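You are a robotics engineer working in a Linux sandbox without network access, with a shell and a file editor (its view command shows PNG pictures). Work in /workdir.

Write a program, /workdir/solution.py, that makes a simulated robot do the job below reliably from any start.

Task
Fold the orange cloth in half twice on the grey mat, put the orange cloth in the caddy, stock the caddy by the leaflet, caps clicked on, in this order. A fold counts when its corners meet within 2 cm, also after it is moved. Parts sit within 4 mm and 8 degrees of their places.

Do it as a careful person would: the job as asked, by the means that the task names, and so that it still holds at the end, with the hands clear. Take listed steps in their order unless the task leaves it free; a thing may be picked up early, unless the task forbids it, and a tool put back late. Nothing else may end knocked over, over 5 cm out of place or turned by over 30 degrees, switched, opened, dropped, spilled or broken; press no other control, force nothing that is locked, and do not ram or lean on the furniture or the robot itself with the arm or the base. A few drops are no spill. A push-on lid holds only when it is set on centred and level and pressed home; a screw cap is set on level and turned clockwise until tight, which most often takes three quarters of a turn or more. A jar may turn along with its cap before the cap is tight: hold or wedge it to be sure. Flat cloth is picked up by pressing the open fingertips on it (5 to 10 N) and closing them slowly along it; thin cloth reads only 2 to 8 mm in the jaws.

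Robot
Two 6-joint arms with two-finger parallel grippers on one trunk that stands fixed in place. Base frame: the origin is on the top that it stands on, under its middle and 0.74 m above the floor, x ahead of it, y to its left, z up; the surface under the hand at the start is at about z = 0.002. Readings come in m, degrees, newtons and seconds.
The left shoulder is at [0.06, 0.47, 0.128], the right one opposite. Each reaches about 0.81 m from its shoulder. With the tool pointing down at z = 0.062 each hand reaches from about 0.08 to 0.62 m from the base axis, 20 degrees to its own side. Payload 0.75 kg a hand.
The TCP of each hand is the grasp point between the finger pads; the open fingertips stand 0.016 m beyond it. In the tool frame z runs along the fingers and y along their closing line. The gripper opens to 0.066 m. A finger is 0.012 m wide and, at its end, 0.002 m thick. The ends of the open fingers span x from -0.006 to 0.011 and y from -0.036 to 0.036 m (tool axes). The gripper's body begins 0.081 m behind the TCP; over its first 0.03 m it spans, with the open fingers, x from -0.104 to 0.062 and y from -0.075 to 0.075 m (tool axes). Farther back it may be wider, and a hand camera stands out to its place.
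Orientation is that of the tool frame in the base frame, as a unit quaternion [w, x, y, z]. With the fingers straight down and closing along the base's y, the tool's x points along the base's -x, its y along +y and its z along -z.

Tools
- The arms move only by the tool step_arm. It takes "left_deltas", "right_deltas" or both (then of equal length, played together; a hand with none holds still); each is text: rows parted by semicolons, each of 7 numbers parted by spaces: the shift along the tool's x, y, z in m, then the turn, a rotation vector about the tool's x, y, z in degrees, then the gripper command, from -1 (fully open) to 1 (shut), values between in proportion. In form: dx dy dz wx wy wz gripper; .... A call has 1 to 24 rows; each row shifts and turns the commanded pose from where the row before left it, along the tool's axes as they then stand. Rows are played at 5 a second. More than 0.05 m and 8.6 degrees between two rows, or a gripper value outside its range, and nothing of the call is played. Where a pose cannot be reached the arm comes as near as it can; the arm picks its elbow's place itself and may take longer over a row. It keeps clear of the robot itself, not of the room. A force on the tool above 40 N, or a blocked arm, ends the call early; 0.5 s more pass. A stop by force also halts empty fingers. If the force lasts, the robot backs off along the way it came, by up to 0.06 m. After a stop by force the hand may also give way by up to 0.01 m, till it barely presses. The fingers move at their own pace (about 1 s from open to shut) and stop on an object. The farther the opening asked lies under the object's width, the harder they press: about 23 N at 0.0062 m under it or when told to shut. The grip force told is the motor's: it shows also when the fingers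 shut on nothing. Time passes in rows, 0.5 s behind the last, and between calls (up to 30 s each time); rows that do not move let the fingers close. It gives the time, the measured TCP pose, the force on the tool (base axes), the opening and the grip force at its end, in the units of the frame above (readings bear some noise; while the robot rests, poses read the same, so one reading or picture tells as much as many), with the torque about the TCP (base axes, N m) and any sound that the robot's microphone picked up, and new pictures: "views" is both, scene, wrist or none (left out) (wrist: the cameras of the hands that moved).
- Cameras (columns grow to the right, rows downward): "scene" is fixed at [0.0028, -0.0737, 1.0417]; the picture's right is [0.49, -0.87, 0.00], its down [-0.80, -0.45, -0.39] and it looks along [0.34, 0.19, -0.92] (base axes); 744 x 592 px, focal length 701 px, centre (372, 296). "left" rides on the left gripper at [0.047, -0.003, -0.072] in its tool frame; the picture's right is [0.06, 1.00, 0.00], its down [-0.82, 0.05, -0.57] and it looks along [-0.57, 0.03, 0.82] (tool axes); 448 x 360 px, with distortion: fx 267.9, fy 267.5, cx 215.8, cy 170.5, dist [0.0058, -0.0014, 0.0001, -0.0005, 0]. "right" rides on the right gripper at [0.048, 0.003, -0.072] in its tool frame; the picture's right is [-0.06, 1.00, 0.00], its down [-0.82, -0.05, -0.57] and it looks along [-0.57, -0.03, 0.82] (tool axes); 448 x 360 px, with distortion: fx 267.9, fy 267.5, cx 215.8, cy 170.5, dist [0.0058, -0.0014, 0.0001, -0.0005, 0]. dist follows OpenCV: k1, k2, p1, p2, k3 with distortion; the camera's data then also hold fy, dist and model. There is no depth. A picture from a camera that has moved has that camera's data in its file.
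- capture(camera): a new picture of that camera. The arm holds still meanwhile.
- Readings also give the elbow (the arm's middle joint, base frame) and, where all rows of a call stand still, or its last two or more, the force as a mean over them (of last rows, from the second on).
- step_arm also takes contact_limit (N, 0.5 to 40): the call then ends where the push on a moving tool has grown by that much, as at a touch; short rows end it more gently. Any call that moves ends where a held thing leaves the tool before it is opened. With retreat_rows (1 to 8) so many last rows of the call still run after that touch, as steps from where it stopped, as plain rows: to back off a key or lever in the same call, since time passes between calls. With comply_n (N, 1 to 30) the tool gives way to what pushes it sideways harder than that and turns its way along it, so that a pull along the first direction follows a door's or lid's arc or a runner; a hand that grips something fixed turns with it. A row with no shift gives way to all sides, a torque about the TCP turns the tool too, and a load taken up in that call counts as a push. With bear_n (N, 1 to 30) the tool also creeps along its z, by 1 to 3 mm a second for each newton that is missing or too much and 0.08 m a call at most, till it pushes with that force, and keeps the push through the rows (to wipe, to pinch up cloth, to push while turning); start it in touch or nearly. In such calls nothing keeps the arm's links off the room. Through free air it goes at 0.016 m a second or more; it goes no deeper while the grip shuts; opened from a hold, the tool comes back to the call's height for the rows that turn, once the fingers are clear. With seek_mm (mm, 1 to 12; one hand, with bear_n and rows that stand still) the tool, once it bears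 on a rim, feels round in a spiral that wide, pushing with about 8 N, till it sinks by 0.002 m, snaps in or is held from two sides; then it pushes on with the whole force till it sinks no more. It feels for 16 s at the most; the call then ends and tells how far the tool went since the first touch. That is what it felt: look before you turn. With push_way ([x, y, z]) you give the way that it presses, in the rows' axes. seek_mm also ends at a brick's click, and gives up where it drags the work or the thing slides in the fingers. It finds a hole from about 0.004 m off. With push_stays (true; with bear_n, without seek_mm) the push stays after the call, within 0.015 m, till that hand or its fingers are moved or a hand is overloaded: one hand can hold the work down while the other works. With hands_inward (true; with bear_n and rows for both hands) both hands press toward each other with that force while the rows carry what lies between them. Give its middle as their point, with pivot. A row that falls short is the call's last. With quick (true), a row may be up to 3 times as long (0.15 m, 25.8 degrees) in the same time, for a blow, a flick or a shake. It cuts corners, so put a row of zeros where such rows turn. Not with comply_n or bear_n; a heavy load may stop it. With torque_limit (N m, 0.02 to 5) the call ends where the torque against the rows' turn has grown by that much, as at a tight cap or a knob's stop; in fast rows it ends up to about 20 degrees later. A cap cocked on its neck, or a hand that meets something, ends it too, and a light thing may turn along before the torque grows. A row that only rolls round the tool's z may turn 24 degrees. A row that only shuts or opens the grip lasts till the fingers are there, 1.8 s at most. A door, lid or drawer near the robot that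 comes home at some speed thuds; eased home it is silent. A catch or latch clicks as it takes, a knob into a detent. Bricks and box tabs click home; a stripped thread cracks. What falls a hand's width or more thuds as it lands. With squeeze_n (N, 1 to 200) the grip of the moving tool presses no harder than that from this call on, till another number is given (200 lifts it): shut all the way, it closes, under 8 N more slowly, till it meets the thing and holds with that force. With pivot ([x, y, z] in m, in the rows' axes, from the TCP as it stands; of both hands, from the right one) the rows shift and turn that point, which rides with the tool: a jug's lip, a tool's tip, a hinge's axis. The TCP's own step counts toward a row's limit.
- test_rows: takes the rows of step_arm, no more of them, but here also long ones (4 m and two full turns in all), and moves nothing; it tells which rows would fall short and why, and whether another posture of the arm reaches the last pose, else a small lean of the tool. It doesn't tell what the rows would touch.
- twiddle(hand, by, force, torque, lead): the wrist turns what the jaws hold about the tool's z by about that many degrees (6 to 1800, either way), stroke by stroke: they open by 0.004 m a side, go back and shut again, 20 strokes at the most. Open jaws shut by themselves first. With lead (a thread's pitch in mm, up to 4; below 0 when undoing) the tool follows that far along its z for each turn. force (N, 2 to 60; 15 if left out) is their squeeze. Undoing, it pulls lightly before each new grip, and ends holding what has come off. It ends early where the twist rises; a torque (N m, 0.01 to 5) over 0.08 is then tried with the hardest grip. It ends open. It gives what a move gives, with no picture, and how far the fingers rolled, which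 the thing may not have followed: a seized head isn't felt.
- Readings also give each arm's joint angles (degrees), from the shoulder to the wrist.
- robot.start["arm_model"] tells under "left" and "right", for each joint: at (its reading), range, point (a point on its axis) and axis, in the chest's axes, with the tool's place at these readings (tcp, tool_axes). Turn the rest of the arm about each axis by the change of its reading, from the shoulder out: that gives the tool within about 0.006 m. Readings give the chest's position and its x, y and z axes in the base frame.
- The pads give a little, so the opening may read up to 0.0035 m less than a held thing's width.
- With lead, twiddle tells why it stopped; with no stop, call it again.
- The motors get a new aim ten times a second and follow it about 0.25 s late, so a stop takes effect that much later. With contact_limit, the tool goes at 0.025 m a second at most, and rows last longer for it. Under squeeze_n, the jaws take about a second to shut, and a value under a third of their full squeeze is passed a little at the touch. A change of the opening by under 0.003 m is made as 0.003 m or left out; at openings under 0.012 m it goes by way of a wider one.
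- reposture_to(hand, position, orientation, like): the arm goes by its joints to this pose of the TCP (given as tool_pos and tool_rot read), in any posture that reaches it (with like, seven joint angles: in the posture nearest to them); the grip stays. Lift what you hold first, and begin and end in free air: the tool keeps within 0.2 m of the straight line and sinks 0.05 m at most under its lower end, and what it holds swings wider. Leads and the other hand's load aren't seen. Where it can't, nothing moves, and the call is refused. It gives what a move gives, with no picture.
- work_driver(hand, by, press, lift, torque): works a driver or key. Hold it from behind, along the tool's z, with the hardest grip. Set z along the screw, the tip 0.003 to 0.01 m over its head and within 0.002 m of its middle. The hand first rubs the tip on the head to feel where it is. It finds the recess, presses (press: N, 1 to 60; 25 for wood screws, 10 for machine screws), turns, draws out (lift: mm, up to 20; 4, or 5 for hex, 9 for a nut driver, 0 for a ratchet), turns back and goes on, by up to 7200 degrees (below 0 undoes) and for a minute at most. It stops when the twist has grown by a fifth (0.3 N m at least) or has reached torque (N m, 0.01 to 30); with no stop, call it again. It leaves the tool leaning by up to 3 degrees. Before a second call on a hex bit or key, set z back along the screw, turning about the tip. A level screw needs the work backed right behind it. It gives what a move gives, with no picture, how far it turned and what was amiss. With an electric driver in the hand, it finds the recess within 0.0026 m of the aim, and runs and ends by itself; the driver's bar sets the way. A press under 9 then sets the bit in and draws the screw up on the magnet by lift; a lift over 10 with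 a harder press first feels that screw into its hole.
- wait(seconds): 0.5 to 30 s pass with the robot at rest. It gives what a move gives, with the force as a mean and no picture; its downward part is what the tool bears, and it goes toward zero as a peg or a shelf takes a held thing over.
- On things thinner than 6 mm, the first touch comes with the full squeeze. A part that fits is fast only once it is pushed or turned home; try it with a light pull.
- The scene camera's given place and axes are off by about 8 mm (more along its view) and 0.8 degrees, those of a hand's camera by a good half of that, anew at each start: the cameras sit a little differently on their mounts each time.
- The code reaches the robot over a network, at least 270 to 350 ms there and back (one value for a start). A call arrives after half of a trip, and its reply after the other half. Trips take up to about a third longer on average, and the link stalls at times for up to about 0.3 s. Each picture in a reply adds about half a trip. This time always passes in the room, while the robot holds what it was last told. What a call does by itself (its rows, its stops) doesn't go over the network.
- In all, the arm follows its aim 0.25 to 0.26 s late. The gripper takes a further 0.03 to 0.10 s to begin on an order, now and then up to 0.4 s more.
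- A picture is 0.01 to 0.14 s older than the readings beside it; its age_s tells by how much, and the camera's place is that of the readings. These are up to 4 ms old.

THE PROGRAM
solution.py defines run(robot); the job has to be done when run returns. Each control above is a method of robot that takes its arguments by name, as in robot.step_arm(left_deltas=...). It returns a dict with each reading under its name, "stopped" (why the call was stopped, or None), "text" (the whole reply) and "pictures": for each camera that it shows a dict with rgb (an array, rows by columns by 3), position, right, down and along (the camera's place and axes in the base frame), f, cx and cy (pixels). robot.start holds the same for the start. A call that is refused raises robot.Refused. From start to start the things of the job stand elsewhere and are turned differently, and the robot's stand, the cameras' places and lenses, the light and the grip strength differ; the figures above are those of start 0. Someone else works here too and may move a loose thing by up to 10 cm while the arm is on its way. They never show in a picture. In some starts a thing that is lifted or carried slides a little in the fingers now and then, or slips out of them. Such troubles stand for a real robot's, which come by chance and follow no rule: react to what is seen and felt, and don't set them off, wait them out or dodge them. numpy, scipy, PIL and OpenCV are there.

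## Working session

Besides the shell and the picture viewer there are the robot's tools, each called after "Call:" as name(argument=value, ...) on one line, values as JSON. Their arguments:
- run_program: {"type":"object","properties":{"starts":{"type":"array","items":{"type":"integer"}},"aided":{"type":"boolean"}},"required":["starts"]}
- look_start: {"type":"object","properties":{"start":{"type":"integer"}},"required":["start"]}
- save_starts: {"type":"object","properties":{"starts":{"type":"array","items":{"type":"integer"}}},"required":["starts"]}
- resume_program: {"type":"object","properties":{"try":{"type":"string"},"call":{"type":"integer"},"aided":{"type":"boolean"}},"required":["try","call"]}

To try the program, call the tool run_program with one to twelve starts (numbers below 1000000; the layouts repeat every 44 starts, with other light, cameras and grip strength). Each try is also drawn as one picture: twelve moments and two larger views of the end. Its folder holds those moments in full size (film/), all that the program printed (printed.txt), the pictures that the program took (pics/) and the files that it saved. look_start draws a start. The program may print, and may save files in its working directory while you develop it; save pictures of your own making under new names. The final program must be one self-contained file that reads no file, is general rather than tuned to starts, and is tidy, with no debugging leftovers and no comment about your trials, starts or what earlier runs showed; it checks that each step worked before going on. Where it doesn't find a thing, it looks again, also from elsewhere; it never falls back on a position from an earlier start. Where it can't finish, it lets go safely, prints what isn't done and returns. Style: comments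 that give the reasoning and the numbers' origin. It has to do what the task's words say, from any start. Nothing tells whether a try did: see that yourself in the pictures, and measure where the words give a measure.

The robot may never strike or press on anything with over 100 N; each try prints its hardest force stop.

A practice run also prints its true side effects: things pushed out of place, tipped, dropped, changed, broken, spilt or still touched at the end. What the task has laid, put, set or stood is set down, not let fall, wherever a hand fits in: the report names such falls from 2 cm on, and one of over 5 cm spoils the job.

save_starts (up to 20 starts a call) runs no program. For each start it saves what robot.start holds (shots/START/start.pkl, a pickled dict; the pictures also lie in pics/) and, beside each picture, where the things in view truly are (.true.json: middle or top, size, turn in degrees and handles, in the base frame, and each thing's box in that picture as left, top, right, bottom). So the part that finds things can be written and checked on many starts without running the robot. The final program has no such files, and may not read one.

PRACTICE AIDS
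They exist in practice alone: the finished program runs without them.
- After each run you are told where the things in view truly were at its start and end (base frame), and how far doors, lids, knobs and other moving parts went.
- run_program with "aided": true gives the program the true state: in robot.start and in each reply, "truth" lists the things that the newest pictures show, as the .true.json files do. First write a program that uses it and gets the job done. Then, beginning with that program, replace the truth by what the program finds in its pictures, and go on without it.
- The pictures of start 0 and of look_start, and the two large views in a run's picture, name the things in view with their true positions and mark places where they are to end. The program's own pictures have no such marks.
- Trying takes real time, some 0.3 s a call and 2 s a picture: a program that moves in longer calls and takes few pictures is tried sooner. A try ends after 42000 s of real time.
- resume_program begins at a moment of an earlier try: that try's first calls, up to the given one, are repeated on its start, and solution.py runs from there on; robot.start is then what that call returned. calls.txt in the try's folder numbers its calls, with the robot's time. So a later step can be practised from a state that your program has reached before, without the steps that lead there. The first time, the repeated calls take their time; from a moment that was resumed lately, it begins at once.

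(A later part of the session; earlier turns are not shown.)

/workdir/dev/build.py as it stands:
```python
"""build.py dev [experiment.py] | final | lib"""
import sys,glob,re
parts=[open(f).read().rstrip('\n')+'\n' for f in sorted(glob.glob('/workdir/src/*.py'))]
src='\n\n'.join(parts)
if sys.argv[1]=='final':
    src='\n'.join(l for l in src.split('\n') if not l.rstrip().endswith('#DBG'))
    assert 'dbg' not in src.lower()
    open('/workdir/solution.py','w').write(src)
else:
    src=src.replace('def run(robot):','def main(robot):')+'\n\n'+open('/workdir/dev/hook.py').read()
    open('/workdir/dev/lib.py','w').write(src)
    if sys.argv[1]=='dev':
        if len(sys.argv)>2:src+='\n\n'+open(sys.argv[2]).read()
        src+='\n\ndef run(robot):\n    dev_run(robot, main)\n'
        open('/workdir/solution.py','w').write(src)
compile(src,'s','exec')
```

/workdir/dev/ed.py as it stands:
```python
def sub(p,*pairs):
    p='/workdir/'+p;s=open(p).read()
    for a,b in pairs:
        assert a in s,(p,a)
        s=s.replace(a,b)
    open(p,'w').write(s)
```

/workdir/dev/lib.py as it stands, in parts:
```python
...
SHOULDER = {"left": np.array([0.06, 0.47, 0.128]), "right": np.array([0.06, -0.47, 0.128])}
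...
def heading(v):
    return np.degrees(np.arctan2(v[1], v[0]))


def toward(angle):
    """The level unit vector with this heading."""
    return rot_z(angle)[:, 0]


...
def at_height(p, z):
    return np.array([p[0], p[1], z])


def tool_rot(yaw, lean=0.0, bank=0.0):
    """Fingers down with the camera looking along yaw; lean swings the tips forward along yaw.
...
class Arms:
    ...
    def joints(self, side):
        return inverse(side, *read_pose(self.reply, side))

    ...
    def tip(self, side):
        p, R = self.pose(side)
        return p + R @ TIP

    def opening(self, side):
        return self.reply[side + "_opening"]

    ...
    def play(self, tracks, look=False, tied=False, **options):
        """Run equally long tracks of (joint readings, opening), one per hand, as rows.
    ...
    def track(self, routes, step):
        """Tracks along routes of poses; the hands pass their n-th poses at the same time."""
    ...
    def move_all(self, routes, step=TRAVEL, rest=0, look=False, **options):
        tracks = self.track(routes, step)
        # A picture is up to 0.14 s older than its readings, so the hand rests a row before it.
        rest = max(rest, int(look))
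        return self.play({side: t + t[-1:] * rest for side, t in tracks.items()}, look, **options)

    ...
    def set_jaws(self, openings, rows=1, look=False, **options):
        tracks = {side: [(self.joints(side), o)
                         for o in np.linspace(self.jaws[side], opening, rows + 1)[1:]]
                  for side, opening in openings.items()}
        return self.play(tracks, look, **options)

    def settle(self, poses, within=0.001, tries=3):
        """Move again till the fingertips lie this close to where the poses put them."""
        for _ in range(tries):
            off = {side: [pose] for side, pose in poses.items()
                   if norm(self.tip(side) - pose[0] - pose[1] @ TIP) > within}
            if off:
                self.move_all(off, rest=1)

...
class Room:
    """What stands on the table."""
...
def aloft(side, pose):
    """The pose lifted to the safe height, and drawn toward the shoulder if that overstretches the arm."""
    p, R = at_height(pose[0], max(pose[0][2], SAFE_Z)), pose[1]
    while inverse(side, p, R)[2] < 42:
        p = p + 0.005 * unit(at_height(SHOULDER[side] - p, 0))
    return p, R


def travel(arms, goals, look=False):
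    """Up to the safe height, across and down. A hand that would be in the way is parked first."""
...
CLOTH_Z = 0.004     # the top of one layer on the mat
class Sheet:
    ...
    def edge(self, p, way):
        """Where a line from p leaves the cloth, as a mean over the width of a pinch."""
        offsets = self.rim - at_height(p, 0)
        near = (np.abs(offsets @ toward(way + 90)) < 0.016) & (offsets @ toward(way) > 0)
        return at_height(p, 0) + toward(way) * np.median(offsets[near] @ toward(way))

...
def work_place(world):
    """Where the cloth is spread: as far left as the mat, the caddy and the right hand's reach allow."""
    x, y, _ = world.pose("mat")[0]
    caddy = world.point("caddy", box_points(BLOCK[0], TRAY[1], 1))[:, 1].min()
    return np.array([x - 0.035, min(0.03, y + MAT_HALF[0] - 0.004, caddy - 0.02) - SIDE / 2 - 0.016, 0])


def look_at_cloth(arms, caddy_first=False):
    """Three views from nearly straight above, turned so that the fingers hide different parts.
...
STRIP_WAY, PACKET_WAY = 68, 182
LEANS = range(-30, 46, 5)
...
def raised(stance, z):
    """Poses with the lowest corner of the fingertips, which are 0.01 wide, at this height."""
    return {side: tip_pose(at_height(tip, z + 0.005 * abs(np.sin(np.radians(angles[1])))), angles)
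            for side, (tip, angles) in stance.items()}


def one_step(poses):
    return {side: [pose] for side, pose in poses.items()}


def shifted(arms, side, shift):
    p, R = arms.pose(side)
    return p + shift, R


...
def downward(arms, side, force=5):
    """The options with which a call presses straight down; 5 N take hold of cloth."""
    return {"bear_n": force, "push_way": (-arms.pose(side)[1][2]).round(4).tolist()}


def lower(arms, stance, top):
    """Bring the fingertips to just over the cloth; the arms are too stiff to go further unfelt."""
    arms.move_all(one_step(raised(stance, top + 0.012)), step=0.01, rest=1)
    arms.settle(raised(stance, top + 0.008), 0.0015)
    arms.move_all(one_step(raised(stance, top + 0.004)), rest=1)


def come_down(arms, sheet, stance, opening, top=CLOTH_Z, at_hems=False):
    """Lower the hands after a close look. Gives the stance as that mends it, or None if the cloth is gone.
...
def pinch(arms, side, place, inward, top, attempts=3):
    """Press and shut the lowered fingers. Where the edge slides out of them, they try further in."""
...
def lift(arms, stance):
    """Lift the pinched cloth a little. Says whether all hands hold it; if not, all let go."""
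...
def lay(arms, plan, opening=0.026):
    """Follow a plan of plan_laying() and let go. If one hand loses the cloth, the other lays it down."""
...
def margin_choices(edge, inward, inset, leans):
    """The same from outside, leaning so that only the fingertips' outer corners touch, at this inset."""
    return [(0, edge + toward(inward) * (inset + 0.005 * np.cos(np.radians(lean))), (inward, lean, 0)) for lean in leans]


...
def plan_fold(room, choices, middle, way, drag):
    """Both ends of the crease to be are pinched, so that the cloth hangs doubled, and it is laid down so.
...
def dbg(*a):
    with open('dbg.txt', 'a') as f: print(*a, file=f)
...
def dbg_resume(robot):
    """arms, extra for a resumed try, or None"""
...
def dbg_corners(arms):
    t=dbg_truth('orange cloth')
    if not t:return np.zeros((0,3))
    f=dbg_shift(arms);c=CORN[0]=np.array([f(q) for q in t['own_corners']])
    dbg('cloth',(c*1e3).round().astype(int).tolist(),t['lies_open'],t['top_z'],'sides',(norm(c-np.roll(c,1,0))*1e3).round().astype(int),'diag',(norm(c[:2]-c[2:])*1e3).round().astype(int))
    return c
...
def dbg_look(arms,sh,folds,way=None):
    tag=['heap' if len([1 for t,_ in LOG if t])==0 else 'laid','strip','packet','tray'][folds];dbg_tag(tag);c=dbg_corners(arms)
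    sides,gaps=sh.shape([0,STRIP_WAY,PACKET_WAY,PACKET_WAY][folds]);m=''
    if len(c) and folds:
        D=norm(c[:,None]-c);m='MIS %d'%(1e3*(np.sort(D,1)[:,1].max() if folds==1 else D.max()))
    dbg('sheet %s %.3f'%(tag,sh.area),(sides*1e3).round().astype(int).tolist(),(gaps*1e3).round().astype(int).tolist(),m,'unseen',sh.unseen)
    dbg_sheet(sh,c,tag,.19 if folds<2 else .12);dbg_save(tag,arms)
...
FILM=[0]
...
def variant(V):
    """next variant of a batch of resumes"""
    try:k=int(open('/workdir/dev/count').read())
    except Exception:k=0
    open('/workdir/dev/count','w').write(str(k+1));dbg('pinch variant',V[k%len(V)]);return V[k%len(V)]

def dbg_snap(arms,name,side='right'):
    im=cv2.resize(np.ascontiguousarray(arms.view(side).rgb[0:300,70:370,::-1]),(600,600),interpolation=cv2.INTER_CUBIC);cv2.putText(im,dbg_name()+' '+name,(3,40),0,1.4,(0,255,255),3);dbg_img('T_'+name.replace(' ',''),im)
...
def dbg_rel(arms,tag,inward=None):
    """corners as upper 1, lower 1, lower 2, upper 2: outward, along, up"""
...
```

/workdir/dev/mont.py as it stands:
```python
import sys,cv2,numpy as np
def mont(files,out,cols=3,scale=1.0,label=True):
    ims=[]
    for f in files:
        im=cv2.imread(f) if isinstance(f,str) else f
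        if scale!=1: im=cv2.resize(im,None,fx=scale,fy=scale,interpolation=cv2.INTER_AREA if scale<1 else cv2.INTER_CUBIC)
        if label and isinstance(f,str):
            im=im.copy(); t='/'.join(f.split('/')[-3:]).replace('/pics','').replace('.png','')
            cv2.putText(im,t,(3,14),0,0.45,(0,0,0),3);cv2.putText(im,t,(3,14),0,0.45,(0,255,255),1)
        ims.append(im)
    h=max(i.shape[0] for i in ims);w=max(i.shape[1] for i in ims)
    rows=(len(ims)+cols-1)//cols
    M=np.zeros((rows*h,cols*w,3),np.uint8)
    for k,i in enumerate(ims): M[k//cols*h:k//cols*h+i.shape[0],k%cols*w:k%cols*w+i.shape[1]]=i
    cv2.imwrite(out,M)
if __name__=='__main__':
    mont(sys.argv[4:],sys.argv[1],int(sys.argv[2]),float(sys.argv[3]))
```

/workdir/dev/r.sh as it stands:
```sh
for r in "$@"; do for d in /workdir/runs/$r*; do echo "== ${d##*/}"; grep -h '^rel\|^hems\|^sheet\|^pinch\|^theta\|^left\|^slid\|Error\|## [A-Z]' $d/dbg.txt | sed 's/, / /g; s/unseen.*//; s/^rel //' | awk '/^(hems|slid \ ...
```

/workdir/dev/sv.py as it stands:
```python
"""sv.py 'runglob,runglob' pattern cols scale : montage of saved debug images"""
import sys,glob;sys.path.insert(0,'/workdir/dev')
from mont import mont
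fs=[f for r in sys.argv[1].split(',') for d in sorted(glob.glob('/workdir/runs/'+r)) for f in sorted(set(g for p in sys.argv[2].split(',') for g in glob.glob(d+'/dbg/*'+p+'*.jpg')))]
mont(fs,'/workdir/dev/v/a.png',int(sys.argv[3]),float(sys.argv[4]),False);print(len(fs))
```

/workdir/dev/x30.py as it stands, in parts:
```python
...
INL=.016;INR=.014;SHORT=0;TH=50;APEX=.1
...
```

```bash
cd /workdir && bash dev/r.sh 069 070; grep -h ^plan runs/070*/dbg.txt; python dev/sv.py '069*,070*' S_,T_ 6 .55
```

```text
== 069_start3
pinch variant {'INR': 0.021 'SHORT': 0.015} | pinch right 0.0025 | pinch left 0.0 | theta 10 | left 90.71602844728663 (15 40 -30) | pinch [0.0 0.0022] | sheet packet 0.265 [142 146 137 141] [2 10 1 4]
== 070_start3
pinch variant {'INR': 0.027 'SHORT': 0.02} | start [[-1 131 3] [-3 139 3] [3 -139 3] [3 -143 7]]
pinch right 0.0039 | pinch left 0.0 | shut [[11 106 3] [10 114 3] [-3 -136 17] [10 -141 23]]
theta 5 | left 59.405410375608476 (15 40 -30) | top [[11 106 3] [10 114 3] [-6 -24 120] [7 -30 127]]
low [[11 106 3] [10 114 3] [-6 86 22] [8 82 28]]
pinch [0.0 0.0039] | laid [[12 106 3] [10 114 3] [-7 78 26] [11 76 31]]
sheet packet 0.218 [109 145 118 146] [4 6 0 6] MIS 47 
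plan [{'l': [252, 24, -66, 30, 0], 'r': [217, -81, -156, -5, 0]}]
12
```

View /workdir/dev/v/a.png

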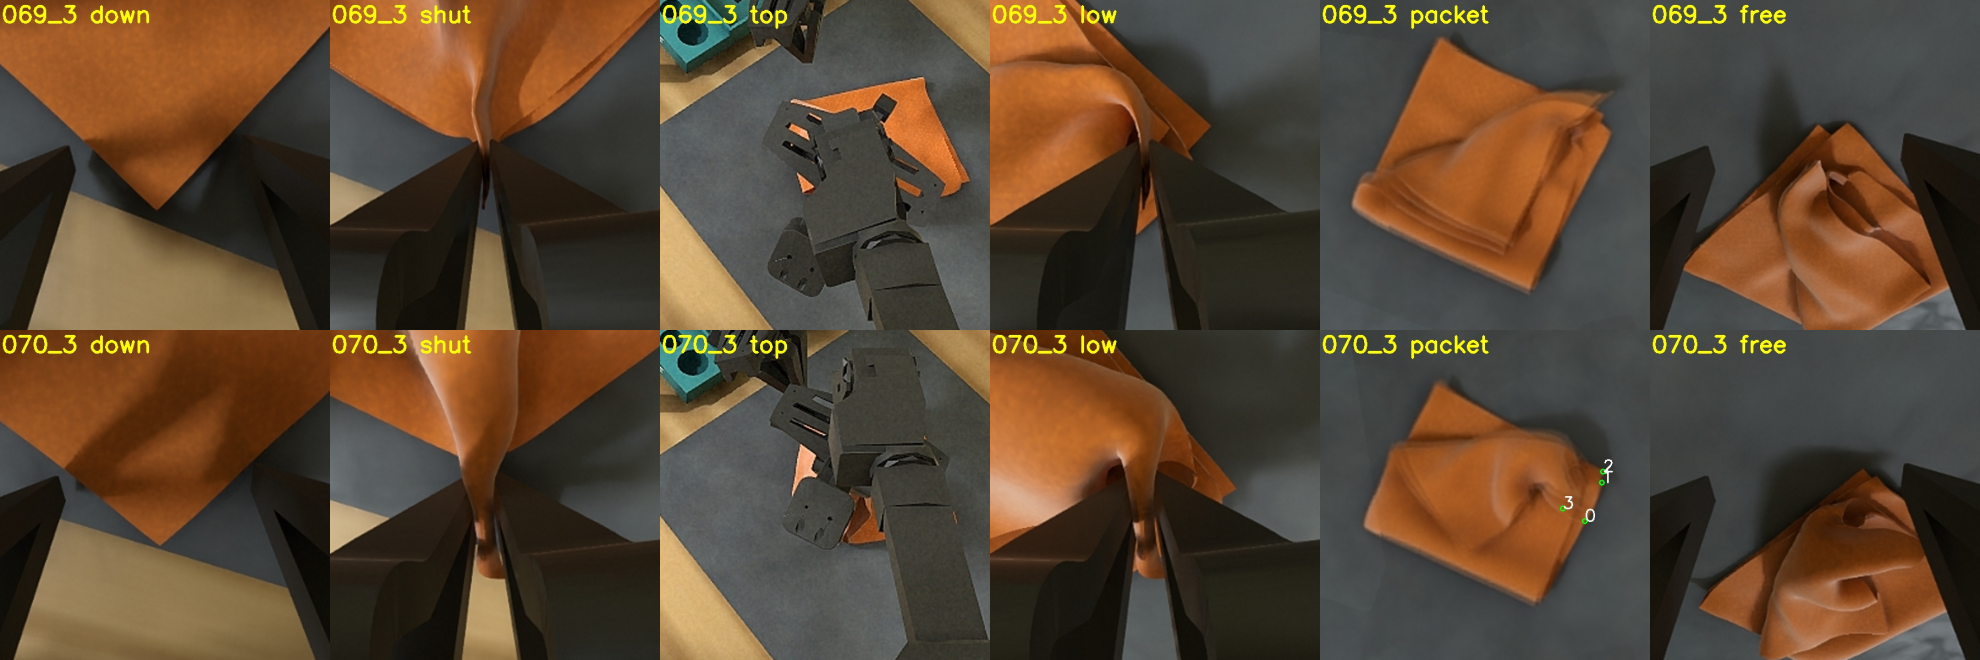

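```bash
cd /workdir && sed -n 1,5p dev/x30.py > dev/scene.py && cp dev/scene.py dev/x31.py && cat >> dev/x31.py <<'E'
def pin_push(arms,side,inward,op):
    n=6;tr=arms.track({side:[shifted(arms,side,toward(inward)*op/2*(k+1)/n) for k in range(n)]},1)[side]
    arms.play({side:[(arms.joints(side),op)]*5},squeeze_n=200,**downward(arms,side,FORCE))
    tr=arms.track({side:[shifted(arms,side,toward(inward)*op*PUSH*(k+1)/n) for k in range(n)]},1)[side];t0=arms.tip(side)
    arms.play({side:[(j,op*(1-(k+1)/n)*.8+.2*op) for k,(j,_) in enumerate(tr)]},**downward(arms,side,FORCE))
    dbg_snap(arms,'half',side)
    arms.play({side:[(arms.joints(side),0)]},squeeze_n=20,**downward(arms,side,FORCE));dbg('pinch',side,arms.opening(side),((arms.tip(side)-t0)@toward(inward)*1e3).round())
def second(arms,room,sheet):
    frame=sheet.frame(STRIP_WAY);o,c=(frame[1]+frame[2])/2,(frame[0]+frame[3])/2;inward=heading(c-o);b=toward(inward)
    hem,crease=(at_height(sheet.edge(p-toward(way)*.05,way),CLOTH_Z) for p,way in((o,inward+180),(c,inward)));dbg_rel(arms,'start',inward)
    ch={'left':margin_choices(crease,inward+180,INL,range(20,50,5)),'right':[(0,hem+b*(OP*(.5+PUSH)-OUT),(inward+90*f,0,f*-BANK*SG)) for f in(1,-1)]}
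    plan=plan_fold(room,ch,work_place(room.world)+[-.1,.06,0],PACKET_WAY,.07)
    L,Rr=({s:plan[0][s]} for s in SHOULDER);R0={'right':(hem+b*(OP/2-OUT),(plan[0]['right'][1][0],0,0))}
    arms.jaws.update(left=OPL,right=OP);travel(arms,{**raised(R0,.05),'left':aloft('left',raised({'left':(L['left'][0]+b*.06,L['left'][1])},.1)['left'])})
    lower(arms,R0,.005);dbg_snap(arms,'down');pin_push(arms,'right',inward,OP);dbg_snap(arms,'shut')
    arms.move_all(one_step(raised({'right':(arms.tip('right'),R0['right'][1])},.008)),tied=True);arms.move_all(one_step(raised(Rr,.008)),tied=True);dbg_rel(arms,'R')
    arms.move_all(one_step(raised(L,.05)),look=True);dbg_snap(arms,'L hover','left');lower(arms,L,.005)
    pinch(arms,'left',L['left'],inward+180,.005,3);dbg_snap(arms,'L shut','left');dbg_rel(arms,'L')
    if lift(arms,plan[0]):lay(arms,plan)
    dbg_rel(arms,'laid',PACKET_WAY-90)
def main(robot):
    globals().update(variant(VARS))
    arms,e=dbg_resume(robot);room=Room(arms.world);FILM[0]=1
    sh=look_at_cloth(arms);dbg_corners(arms);second(arms,room,sh)
    sh=look_at_cloth(arms);dbg_look(arms,sh,2)
OP=.036;OUT=.003;PUSH=.4;BANK=25;SG=1;INL=.003;OPL=.032;FORCE=5
VARS=[{},dict(OP=.026,PUSH=.3)]
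E
rm -f dev/count; python dev/build.py dev dev/x31.py; python - <<'E'
import sys;sys.path.insert(0,'/workdir/dev')
from lib import *
for f in(1,-1):print(f,tool_rot(90+90*f,0,-25*f)[:,2])
E
```

```text
1 [ 0.      0.4226 -0.9063]
-1 [ 0.      0.4226 -0.9063]
```

Call:
resume_program(try="066_start3", call=87, aided=true)

```text
start 3: the program ran to its end; ended at 358 s after 43 calls; force stops 0; side effects: none; picture: runs/071_start3/film.png
truly, at the start (base frame, m): orange cloth middle [0.403, -0.126, 0.019], its own corners [[0.294, -0.099, 0.003], [0.356, -0.157, 0.003], [0.468, -0.224, 0.005], [0.468, -0.012, 0.004]], 37% lying open; grey mat top [0.375, -0.145, 0.002], turned -90.0 degrees; caddy top [0.446, 0.2, 0.004], turned -90.0 degrees; white spray bottle middle [0.4, 0.433, 0.048], turned 146.0 degrees; red air blower middle [0.142, 0.165, 0.059], turned -32.0 degrees; yellow swab tube middle [0.227, 0.153, 0.039], turned -153.0 degrees; green putty pot middle [0.025, 0.302, 0.022], turned -145.0 degrees; blue bottle cap middle [0.314, 0.337, 0.015], turned 52.0 degrees; black tube cap middle [0.206, 0.402, 0.009], turned -45.0 degrees; green pot lid middle [0.246, 0.295, 0.008], turned -62.0 degrees; teal cleaning caddy middle [0.415, 0.2, 0.017], turned -90.0 degrees; leaflet middle [0.644, 0.285, 0.133], turned -90.0 degrees
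truly, at the end (base frame, m): orange cloth middle [0.311, -0.058, 0.011], its own corners [[0.332, -0.156, 0.003], [0.366, -0.117, 0.003], [0.41, -0.08, 0.003], [0.393, -0.056, 0.003]], 31% lying open; grey mat top [0.375, -0.145, 0.002], turned -90.0 degrees; caddy top [0.446, 0.2, 0.004], turned -90.0 degrees; white spray bottle middle [0.4, 0.433, 0.048], turned 146.0 degrees; red air blower middle [0.142, 0.165, 0.059], turned -32.0 degrees; yellow swab tube middle [0.227, 0.153, 0.039], turned -153.0 degrees; green putty pot middle [0.025, 0.302, 0.022], turned -145.0 degrees; blue bottle cap middle [0.314, 0.337, 0.015], turned 52.0 degrees; black tube cap middle [0.206, 0.402, 0.009], turned -45.0 degrees; green pot lid middle [0.246, 0.295, 0.008], turned -62.0 degrees; teal cleaning caddy middle [0.415, 0.2, 0.017], turned -90.0 degrees; leaflet middle [0.644, 0.285, 0.133], turned -90.0 degrees; yellow data lead middle [0.33, -0.453, 0.002]; red data lead middle [0.233, -0.453, 0.002]; blue data lead middle [0.427, -0.453, 0.002]
```

Call:
resume_program(try="066_start3", call=87, aided=true)

```text
start 3: the program ran to its end; ended at 377 s after 55 calls; force stops 0; side effects: none; picture: runs/072_start3/film.png
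truly, at the start (base frame, m): orange cloth middle [0.403, -0.126, 0.019], its own corners [[0.294, -0.099, 0.003], [0.356, -0.157, 0.003], [0.468, -0.224, 0.005], [0.468, -0.012, 0.004]], 37% lying open; grey mat top [0.375, -0.145, 0.002], turned -90.0 degrees; caddy top [0.446, 0.2, 0.004], turned -90.0 degrees; white spray bottle middle [0.4, 0.433, 0.048], turned 146.0 degrees; red air blower middle [0.142, 0.165, 0.059], turned -32.0 degrees; yellow swab tube middle [0.227, 0.153, 0.039], turned -153.0 degrees; green putty pot middle [0.025, 0.302, 0.022], turned -145.0 degrees; blue bottle cap middle [0.314, 0.337, 0.015], turned 52.0 degrees; black tube cap middle [0.206, 0.402, 0.009], turned -45.0 degrees; green pot lid middle [0.246, 0.295, 0.008], turned -62.0 degrees; teal cleaning caddy middle [0.415, 0.2, 0.017], turned -90.0 degrees; leaflet middle [0.644, 0.285, 0.133], turned -90.0 degrees
truly, at the end (base frame, m): orange cloth middle [0.31, -0.047, 0.009], its own corners [[0.349, -0.139, 0.003], [0.367, -0.123, 0.003], [0.402, -0.058, 0.003], [0.363, -0.01, 0.003]], 32% lying open; grey mat top [0.375, -0.145, 0.002], turned -90.0 degrees; caddy top [0.446, 0.2, 0.004], turned -90.0 degrees; white spray bottle middle [0.4, 0.433, 0.048], turned 146.0 degrees; red air blower middle [0.142, 0.165, 0.059], turned -32.0 degrees; yellow swab tube middle [0.227, 0.153, 0.039], turned -153.0 degrees; green putty pot middle [0.025, 0.302, 0.022], turned -145.0 degrees; blue bottle cap middle [0.314, 0.337, 0.015], turned 52.0 degrees; black tube cap middle [0.206, 0.402, 0.009], turned -45.0 degrees; green pot lid middle [0.246, 0.295, 0.008], turned -62.0 degrees; teal cleaning caddy middle [0.415, 0.2, 0.017], turned -90.0 degrees; leaflet middle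 [0.644, 0.285, 0.133], turned -90.0 degrees; yellow data lead middle [0.33, -0.453, 0.002]; red data lead middle [0.233, -0.453, 0.002]; blue data lead middle [0.427, -0.453, 0.002]
```

```bash
cd /workdir && bash dev/r.sh 071 072; grep -h ^plan runs/071*/dbg.txt | cut -c1-100; python dev/sv.py '071*,072*' S_,T_ 11 .3
```

```text
== 071_start3
pinch variant {} | start [[-1 131 3] [-3 139 3] [3 -139 3] [3 -143 7]]
pinch right 0.0022 13.0 | R [[4 122 3] [0 134 3] [9 -126 3] [11 -132 8]]
pinch left 0.0028 | L [[-5 122 4] [-8 135 3] [2 -130 3] [2 -135 7]]
laid [[48 -37 3] [12 8 3] [-12 -8 3] [86 -73 3]]
sheet packet 0.322 [220 137 139 170] [39 28 1 2] MIS 117 
== 072_start3
pinch variant {'OP': 0.026 'PUSH': 0.3} | start [[-1 131 3] [-3 139 3] [3 -139 3] [4 -143 7]]
pinch right 0.0022 7.0 | R [[4 122 3] [-2 138 3] [2 -139 3] [18 -127 5]]
pinch left 0.0 | pinch left 0.0 | pinch left 0.0025 | L [[-1 123 3] [-7 138 3] [-4 -138 3] [7 -129 8]]
laid [[88 -19 3] [25 19 3] [-25 -19 3] [104 -37 3]]
sheet packet 0.331 [138 207 187 130] [0 14 39 0] MIS 129 
plan [{'l': [374, -19, -111, 25, 0], 'r': [335, -118, 159, 0, -25]}, {'l': [374, -19, -111, 25, 15],
22
```

View /workdir/dev/v/a.png

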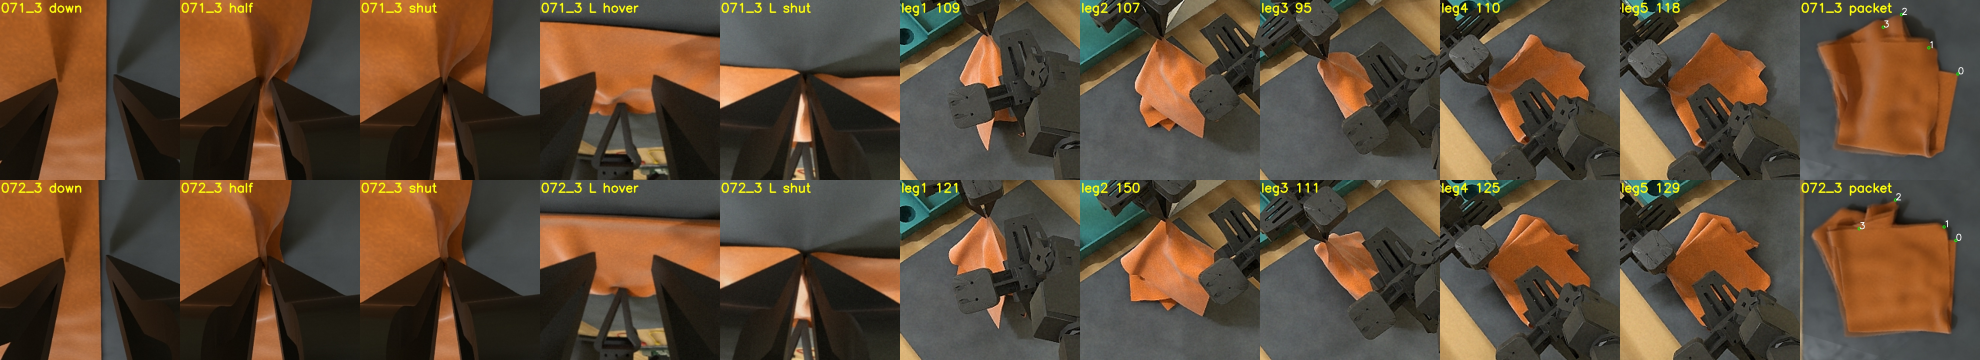

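```bash
cd /workdir && python - <<'E'
import sys;sys.path.insert(0,'dev')
from ed import sub
sub('dev/x31.py',("(plan[0]['right'][1][0],0,0))}","(plan[0]['right'][1][0],0,B0*np.sign(plan[0]['right'][1][2])))}"),
("VARS=[{},dict(OP=.026,PUSH=.3)]","VARS=[dict(B0=7,OP=.04),dict(B0=14,OP=.04,PUSH=.2)]"),
("lower(arms,R0,.005)","lower(arms,R0,.004+OP/2*np.sin(np.radians(B0)))"),("FILM[0]=1","FILM[0]=0"))
E
rm -f dev/count; python dev/build.py dev dev/x31.py
```

```text
(no output)
```

Call:
resume_program(try="066_start3", call=87, aided=true)

```text
start 3: the program ran to its end; ended at 355 s after 38 calls; force stops 0; side effects: none; picture: runs/073_start3/film.png
truly, at the start (base frame, m): orange cloth middle [0.403, -0.126, 0.019], its own corners [[0.294, -0.099, 0.003], [0.356, -0.157, 0.003], [0.468, -0.224, 0.005], [0.468, -0.012, 0.004]], 37% lying open; grey mat top [0.375, -0.145, 0.002], turned -90.0 degrees; caddy top [0.446, 0.2, 0.004], turned -90.0 degrees; white spray bottle middle [0.4, 0.433, 0.048], turned 146.0 degrees; red air blower middle [0.142, 0.165, 0.059], turned -32.0 degrees; yellow swab tube middle [0.227, 0.153, 0.039], turned -153.0 degrees; green putty pot middle [0.025, 0.302, 0.022], turned -145.0 degrees; blue bottle cap middle [0.314, 0.337, 0.015], turned 52.0 degrees; black tube cap middle [0.206, 0.402, 0.009], turned -45.0 degrees; green pot lid middle [0.246, 0.295, 0.008], turned -62.0 degrees; teal cleaning caddy middle [0.415, 0.2, 0.017], turned -90.0 degrees; leaflet middle [0.644, 0.285, 0.133], turned -90.0 degrees
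truly, at the end (base frame, m): orange cloth middle [0.294, -0.074, 0.007], its own corners [[0.331, -0.159, 0.003], [0.366, -0.127, 0.003], [0.362, -0.135, 0.003], [0.335, -0.153, 0.007]], 29% lying open; grey mat top [0.375, -0.145, 0.002], turned -90.0 degrees; caddy top [0.446, 0.2, 0.004], turned -90.0 degrees; white spray bottle middle [0.4, 0.433, 0.048], turned 146.0 degrees; red air blower middle [0.142, 0.165, 0.059], turned -32.0 degrees; yellow swab tube middle [0.227, 0.153, 0.039], turned -153.0 degrees; green putty pot middle [0.025, 0.302, 0.022], turned -145.0 degrees; blue bottle cap middle [0.314, 0.337, 0.015], turned 52.0 degrees; black tube cap middle [0.206, 0.402, 0.009], turned -45.0 degrees; green pot lid middle [0.246, 0.295, 0.008], turned -62.0 degrees; teal cleaning caddy middle [0.415, 0.2, 0.017], turned -90.0 degrees; leaflet middle [0.644, 0.285, 0.133], turned -90.0 degrees; yellow data lead middle [0.33, -0.453, 0.002]; red data lead middle [0.233, -0.453, 0.002]; blue data lead middle [0.427, -0.453, 0.002]
```

Call:
resume_program(try="066_start3", call=87, aided=true)

```text
start 3: the program ran to its end; ended at 380 s after 53 calls; force stops 0; side effects: none; picture: runs/074_start3/film.png
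truly, at the start (base frame, m): orange cloth middle [0.403, -0.126, 0.019], its own corners [[0.294, -0.099, 0.003], [0.356, -0.157, 0.003], [0.468, -0.224, 0.005], [0.468, -0.012, 0.004]], 37% lying open; grey mat top [0.375, -0.145, 0.002], turned -90.0 degrees; caddy top [0.446, 0.2, 0.004], turned -90.0 degrees; white spray bottle middle [0.4, 0.433, 0.048], turned 146.0 degrees; red air blower middle [0.142, 0.165, 0.059], turned -32.0 degrees; yellow swab tube middle [0.227, 0.153, 0.039], turned -153.0 degrees; green putty pot middle [0.025, 0.302, 0.022], turned -145.0 degrees; blue bottle cap middle [0.314, 0.337, 0.015], turned 52.0 degrees; black tube cap middle [0.206, 0.402, 0.009], turned -45.0 degrees; green pot lid middle [0.246, 0.295, 0.008], turned -62.0 degrees; teal cleaning caddy middle [0.415, 0.2, 0.017], turned -90.0 degrees; leaflet middle [0.644, 0.285, 0.133], turned -90.0 degrees
truly, at the end (base frame, m): orange cloth middle [0.308, -0.049, 0.01], its own corners [[0.331, -0.155, 0.003], [0.373, -0.116, 0.003], [0.404, -0.062, 0.003], [0.361, -0.008, 0.003]], 33% lying open; grey mat top [0.375, -0.145, 0.002], turned -90.0 degrees; caddy top [0.446, 0.2, 0.004], turned -90.0 degrees; white spray bottle middle [0.4, 0.433, 0.048], turned 146.0 degrees; red air blower middle [0.142, 0.165, 0.059], turned -32.0 degrees; yellow swab tube middle [0.227, 0.153, 0.039], turned -153.0 degrees; green putty pot middle [0.025, 0.302, 0.022], turned -145.0 degrees; blue bottle cap middle [0.314, 0.337, 0.015], turned 52.0 degrees; black tube cap middle [0.206, 0.402, 0.009], turned -45.0 degrees; green pot lid middle [0.246, 0.295, 0.008], turned -62.0 degrees; teal cleaning caddy middle [0.415, 0.2, 0.017], turned -90.0 degrees; leaflet middle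 [0.644, 0.285, 0.133], turned -90.0 degrees; yellow data lead middle [0.33, -0.453, 0.002]; red data lead middle [0.233, -0.453, 0.002]; blue data lead middle [0.427, -0.453, 0.002]
```

```bash
cd /workdir && bash dev/r.sh 073 074; python dev/sv.py '073*,074*' S_,T_ 6 .5
```

```text
== 073_start3
pinch variant {'B0': 7 'OP': 0.04} | start [[-1 131 3] [-3 139 3] [3 -139 3] [3 -143 7]]
pinch right 0.0064 14.0 | R [[0 123 3] [-1 133 3] [4 -133 3] [5 -136 7]]
pinch left 0.0025 | L [[-4 123 3] [-5 134 3] [-8 -134 3] [-9 -137 8]]
laid [[-16 18 3] [-9 14 3] [9 -14 7] [14 -18 3]]
sheet packet 0.291 [160 172 141 141] [2 35 3 3] MIS 47 
== 074_start3
pinch variant {'B0': 14 'OP': 0.04 'PUSH': 0.2} | start [[-1 131 3] [-3 139 3] [3 -139 3] [3 -143 7]]
pinch right 0.0025 9.0 | R [[2 125 3] [-1 133 3] [3 -135 3] [7 -138 6]]
pinch left 0.0 | pinch left 0.0 | pinch left 0.0025 | L [[0 124 3] [-3 134 3] [-6 -134 3] [-5 -138 7]]
laid [[81 -12 3] [28 21 3] [-28 -21 3] [118 -56 3]]
sheet packet 0.346 [165 163 170 172] [31 1 20 1] MIS 150 
12
```

View /workdir/dev/v/a.png

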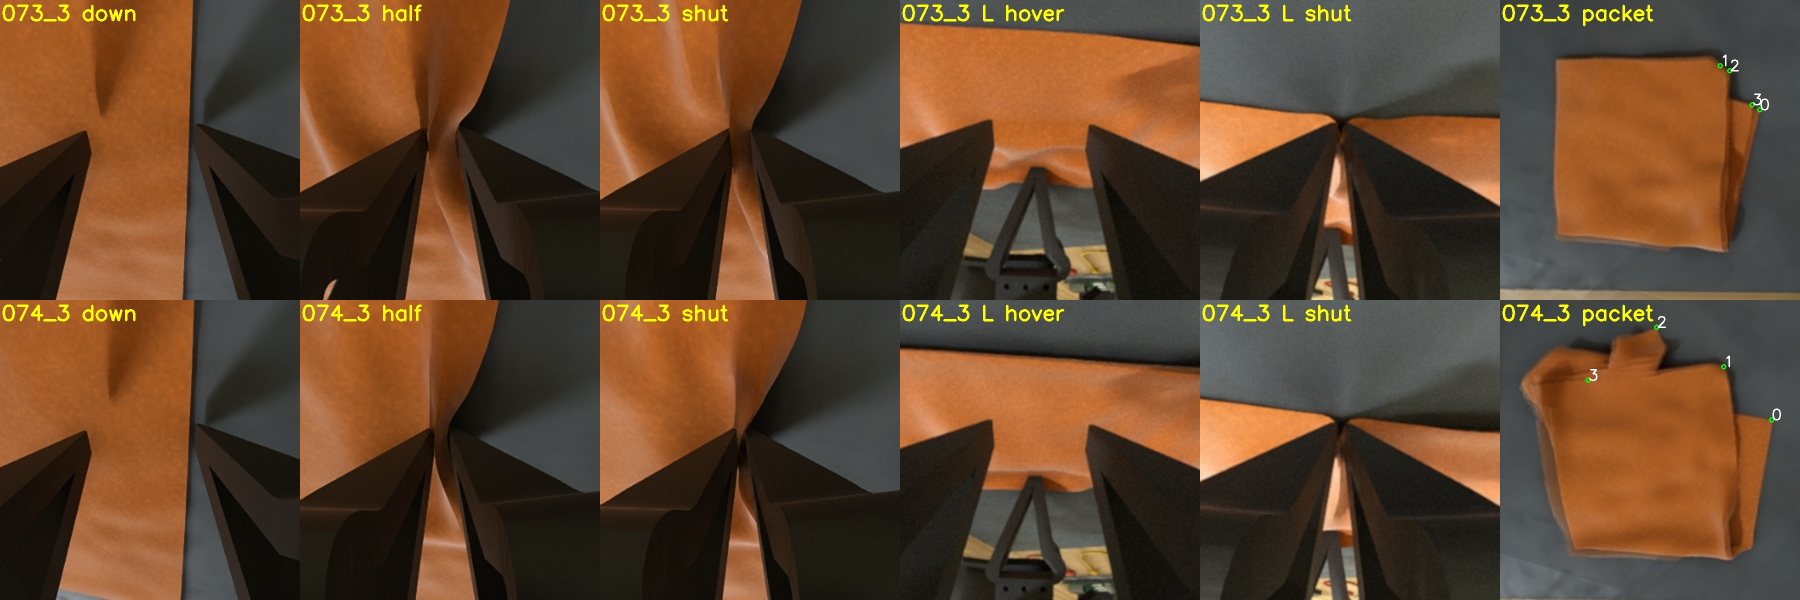

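```bash
cd /workdir && for r in 049 050 051 052 053; do echo == $r; grep -h '^pinch\|^sheet\|^cloth' runs/$r*/dbg.txt | tail -4 | sed 's/, / /g' | cut -c1-200; done; python dev/sv.py '049*,051*,052*,053*' S_t,S_packet 8 .4
```

```text
== 049
pinch up uvz [[-1 90 5] [-2 89 4] [0 -93 3] [3 -86 4]] [[394 18 42] [345 -92 50]] 0.0071 0.0034
pinch hung uvz [[2 11 55] [-8 8 48] [2 -10 46] [5 -9 57]] [[394 16 149] [345 -93 159]] 0.0071 0.0034
cloth [[355 -143 10] [359 -136 9] [359 -139 4] [343 -147 3]] 0.27 0.028 sides [14  8  6 18] diag [ 8 20]
sheet packet 0.285 [150 157 146 142] [3 10 11 3] MIS 20 unseen 0
== 050
pinch up uvz [[2 106 6] [3 109 5] [-6 -116 3] [1 -99 4]] [[388 8 42] [344 -101 52]] 0.002 0.0024
pinch hung uvz [[10 6 44] [2 5 35] [-14 -10 12] [2 -2 38]] [[388 7 149] [343 -102 159]] 0.002 0.0024
cloth [[372 -121 9] [378 -116 10] [401 -101 4] [368 -126 4]] 0.28 0.032 sides [ 8  8 28 41] diag [36 15]
sheet packet 0.296 [178 153 144 140] [4 28 8 9] MIS 41 unseen 0
== 051
pinch dragged uvz [[-4 98 6] [0 119 5] [4 -120 3] [1 -98 5]] [[389 9 21] [346 -90 63]] 0.002 0.0439
pinch hung uvz [[-9 17 61] [-12 18 37] [12 -18 39] [9 -17 66]] [[390 8 150] [345 -93 157]] 0.002 0.0037
cloth [[350 -135 9] [373 -132 6] [365 -152 4] [336 -151 3]] 0.28 0.028 sides [21 23 22 29] diag [23 41]
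sheet packet 0.298 [175 165 137 140] [10 13 10 9] MIS 41 unseen 0
== 052
pinch dragged uvz [[-7 100 7] [-6 111 5] [9 -111 3] [4 -100 5]] [[393 24 19] [347 -92 63]] 0.002 0.0439
pinch hung uvz [[-4 7 70] [-9 4 53] [8 -3 35] [5 -7 51]] [[394 23 149] [345 -91 157]] 0.002 0.0037
cloth [[347 -142 10] [358 -139 9] [372 -153 4] [354 -153 3]] 0.28 0.023 sides [15 11 20 18] diag [28 16]
sheet packet 0.293 [160 159 148 140] [11 4 18 2] MIS 27 unseen 0
== 053
pinch dragged uvz [[-4 104 7] [4 127 5] [1 -135 3] [-1 -96 5]] [[385 -1 22] [347 -93 64]] 0.002 0.0439
pinch hung uvz [[-3 7 49] [-1 3 20] [0 -3 17] [4 -7 69]] [[384 -2 151] [346 -93 156]] 0.002 0.0027
cloth [[364 -131 9] [388 -134 7] [389 -142 4] [331 -152 3]] 0.28 0.03 sides [39 24  9 59] diag [28 60]
sheet packet 0.299 [165 151 144 157] [22 3 7 11] MIS 59 unseen 0
14
```

View /workdir/dev/v/a.png

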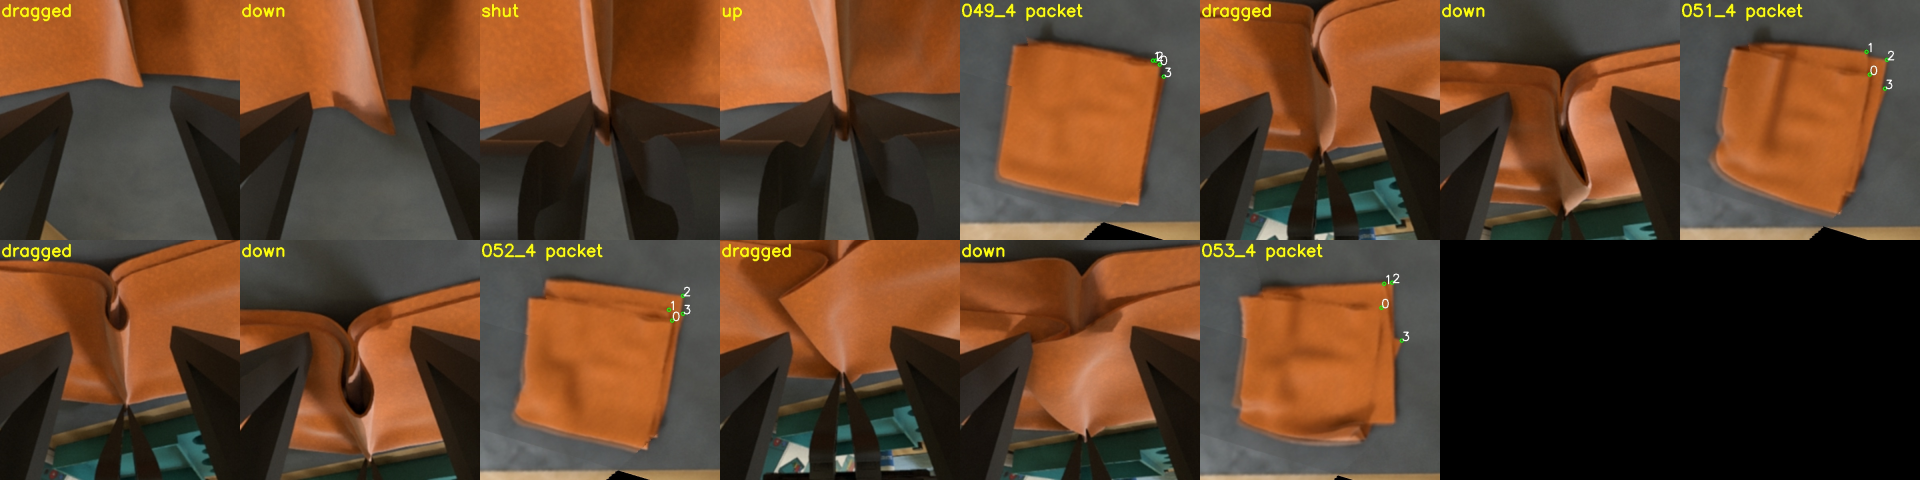

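```bash
cd /workdir && cp dev/scene.py dev/x32.py && cat >> dev/x32.py <<'E'
def second(arms,room,sheet):
    frame=sheet.frame(STRIP_WAY);o,c=(frame[1]+frame[2])/2,(frame[0]+frame[3])/2;inward=heading(c-o);b=toward(inward)
    hem,crease=(at_height(sheet.edge(p-toward(way)*.05,way),CLOTH_Z) for p,way in((o,inward+180),(c,inward)));dbg_rel(arms,'start',inward)
    draw=b*DRAW
    ch={'left':margin_choices(crease+draw,inward+180,INL,range(LL,50,5)),'right':[(0,hem+draw+b*INR,(inward+f,l,0)) for f in(0,180) for l in LEANS]}
    plan=plan_fold(room,ch,work_place(room.world)+[-.1,.06,0],PACKET_WAY,.07)
    L,Rr=({s:plan[0][s]} for s in SHOULDER);L0={'left':(L['left'][0]-draw,L['left'][1])}
    travel(arms,{'right':aloft('right',raised({'right':(Rr['right'][0]-b*.1,Rr['right'][1])},.1)['right'])})
    L0=come_down(arms,sheet,L0,OPL,.005,True);dbg_snap(arms,'L down','left')
    pinch(arms,'left',L0['left'],inward+180,.005,3);dbg_snap(arms,'L shut','left')
    arms.move_all(one_step(raised(L0,.012)),tied=True);arms.move_all(one_step(raised(L,LZ)),step=.006,rest=1,tied=True);dbg_rel(arms,'drawn')
    arms.jaws['right']=OPR;arms.move_all(one_step(raised(Rr,.07)),look=True);dbg_snap(arms,'hover')
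    arms.move_all(one_step(raised(Rr,RZ)),step=.01,rest=1);arms.settle(raised(Rr,RZ),.0015);dbg_snap(arms,'down')
    arms.set_jaws({'right':0},squeeze_n=20);dbg('pinch',arms.opening('left'),arms.opening('right'));dbg_snap(arms,'shut');dbg_rel(arms,'shut')
    if lift(arms,plan[0]):lay(arms,plan)
    dbg_rel(arms,'laid',PACKET_WAY-90)
def main(robot):
    globals().update(variant(VARS))
    arms,e=dbg_resume(robot);room=Room(arms.world)
    sh=look_at_cloth(arms);dbg_corners(arms);second(arms,room,sh)
    sh=look_at_cloth(arms);dbg_look(arms,sh,2)
INL=.003;OPL=.032;LL=20;DRAW=.035;LZ=.02;INR=.014;OPR=.044;RZ=.011
VARS=[{},dict(INL=.001,OPL=.04,DRAW=.05,LZ=.035)]
E
rm -f dev/count; python dev/build.py dev dev/x32.py
```

```text
(no output)
```

Call:
resume_program(try="066_start3", call=87, aided=true)

```text
start 3: the program ran to its end; ended at 360 s after 37 calls; force stops 0; side effects: none; picture: runs/075_start3/film.png
truly, at the start (base frame, m): orange cloth middle [0.403, -0.126, 0.019], its own corners [[0.294, -0.099, 0.003], [0.356, -0.157, 0.003], [0.468, -0.224, 0.005], [0.468, -0.012, 0.004]], 37% lying open; grey mat top [0.375, -0.145, 0.002], turned -90.0 degrees; caddy top [0.446, 0.2, 0.004], turned -90.0 degrees; white spray bottle middle [0.4, 0.433, 0.048], turned 146.0 degrees; red air blower middle [0.142, 0.165, 0.059], turned -32.0 degrees; yellow swab tube middle [0.227, 0.153, 0.039], turned -153.0 degrees; green putty pot middle [0.025, 0.302, 0.022], turned -145.0 degrees; blue bottle cap middle [0.314, 0.337, 0.015], turned 52.0 degrees; black tube cap middle [0.206, 0.402, 0.009], turned -45.0 degrees; green pot lid middle [0.246, 0.295, 0.008], turned -62.0 degrees; teal cleaning caddy middle [0.415, 0.2, 0.017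], turned -90.0 degrees; leaflet middle [0.644, 0.285, 0.133], turned -90.0 degrees
truly, at the end (base frame, m): orange cloth middle [0.315, -0.036, 0.011], its own corners [[0.37, -0.104, 0.003], [0.368, -0.12, 0.003], [0.395, -0.095, 0.008], [0.376, -0.015, 0.003]], 31% lying open; grey mat top [0.375, -0.145, 0.002], turned -90.0 degrees; caddy top [0.446, 0.2, 0.004], turned -90.0 degrees; white spray bottle middle [0.4, 0.433, 0.048], turned 146.0 degrees; red air blower middle [0.142, 0.165, 0.059], turned -32.0 degrees; yellow swab tube middle [0.227, 0.153, 0.039], turned -153.0 degrees; green putty pot middle [0.025, 0.302, 0.022], turned -145.0 degrees; blue bottle cap middle [0.314, 0.337, 0.015], turned 52.0 degrees; black tube cap middle [0.206, 0.402, 0.009], turned -45.0 degrees; green pot lid middle [0.246, 0.295, 0.008], turned -62.0 degrees; teal cleaning caddy middle [0.415, 0.2, 0.017], turned -90.0 degrees; leaflet middle [0.644, 0.285, 0.133], turned -90.0 degrees; red data lead middle [0.233, -0.453, 0.002]; blue data lead middle [0.427, -0.453, 0.002]
```

Call:
resume_program(try="066_start3", call=87, aided=true)

```text
start 3: the program ran to its end; ended at 361 s after 38 calls; force stops 0; side effects: none; picture: runs/076_start3/film.png
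truly, at the start (base frame, m): orange cloth middle [0.403, -0.126, 0.019], its own corners [[0.294, -0.099, 0.003], [0.356, -0.157, 0.003], [0.468, -0.224, 0.005], [0.468, -0.012, 0.004]], 37% lying open; grey mat top [0.375, -0.145, 0.002], turned -90.0 degrees; caddy top [0.446, 0.2, 0.004], turned -90.0 degrees; white spray bottle middle [0.4, 0.433, 0.048], turned 146.0 degrees; red air blower middle [0.142, 0.165, 0.059], turned -32.0 degrees; yellow swab tube middle [0.227, 0.153, 0.039], turned -153.0 degrees; green putty pot middle [0.025, 0.302, 0.022], turned -145.0 degrees; blue bottle cap middle [0.314, 0.337, 0.015], turned 52.0 degrees; black tube cap middle [0.206, 0.402, 0.009], turned -45.0 degrees; green pot lid middle [0.246, 0.295, 0.008], turned -62.0 degrees; teal cleaning caddy middle [0.415, 0.2, 0.017], turned -90.0 degrees; leaflet middle [0.644, 0.285, 0.133], turned -90.0 degrees
truly, at the end (base frame, m): orange cloth middle [0.29, -0.069, 0.008], its own corners [[0.343, -0.133, 0.003], [0.339, -0.152, 0.003], [0.351, -0.151, 0.003], [0.347, -0.129, 0.003]], 27% lying open; grey mat top [0.375, -0.145, 0.002], turned -90.0 degrees; caddy top [0.446, 0.2, 0.004], turned -90.0 degrees; white spray bottle middle [0.4, 0.433, 0.048], turned 146.0 degrees; red air blower middle [0.142, 0.165, 0.059], turned -32.0 degrees; yellow swab tube middle [0.227, 0.153, 0.039], turned -153.0 degrees; green putty pot middle [0.025, 0.302, 0.022], turned -145.0 degrees; blue bottle cap middle [0.314, 0.337, 0.015], turned 52.0 degrees; black tube cap middle [0.206, 0.402, 0.009], turned -45.0 degrees; green pot lid middle [0.246, 0.295, 0.008], turned -62.0 degrees; teal cleaning caddy middle [0.415, 0.2, 0.017], turned -90.0 degrees; leaflet middle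 [0.644, 0.285, 0.133], turned -90.0 degrees; yellow data lead middle [0.33, -0.453, 0.002]; red data lead middle [0.233, -0.453, 0.002]; blue data lead middle [0.427, -0.453, 0.002]
```

```bash
cd /workdir && bash dev/r.sh 075 076; python dev/sv.py '075*,076*' S_,T_ 6 .5
```

```text
== 075_start3
pinch variant {} | start [[-1 131 3] [-3 139 3] [3 -139 3] [3 -143 7]]
pinch left 0.0067 | drawn [[-22 111 4] [-23 119 3] [-43 -121 3] [-46 -122 8]]
pinch 0.0022 0.0017 | shut [[-24 111 4] [-25 119 3] [-43 -121 3] [-45 -124 8]]
laid [[64 -20 3] [40 8 8] [-40 -8 3] [48 -17 3]]
sheet packet 0.319 [154 203 167 131] [2 20 37 6] MIS 105 
== 076_start3
pinch variant {'INL': 0.001 'OPL': 0.04 'DRAW': 0.05 'LZ': 0.035} | start [[-1 131 3] [-3 139 3] [3 -139 3] [3 -143 7]]
pinch left 0.002 | drawn [[-30 97 4] [-30 106 3] [-40 -105 3] [-42 -102 8]]
pinch 0.002 0.0053 | shut [[-31 93 4] [-30 102 3] [-40 -102 3] [-42 -96 7]]
laid [[12 -10 3] [11 2 3] [-11 -2 3] [-7 -6 3]]
sheet packet 0.279 [139 163 155 140] [7 8 19 13] MIS 24 
12
```

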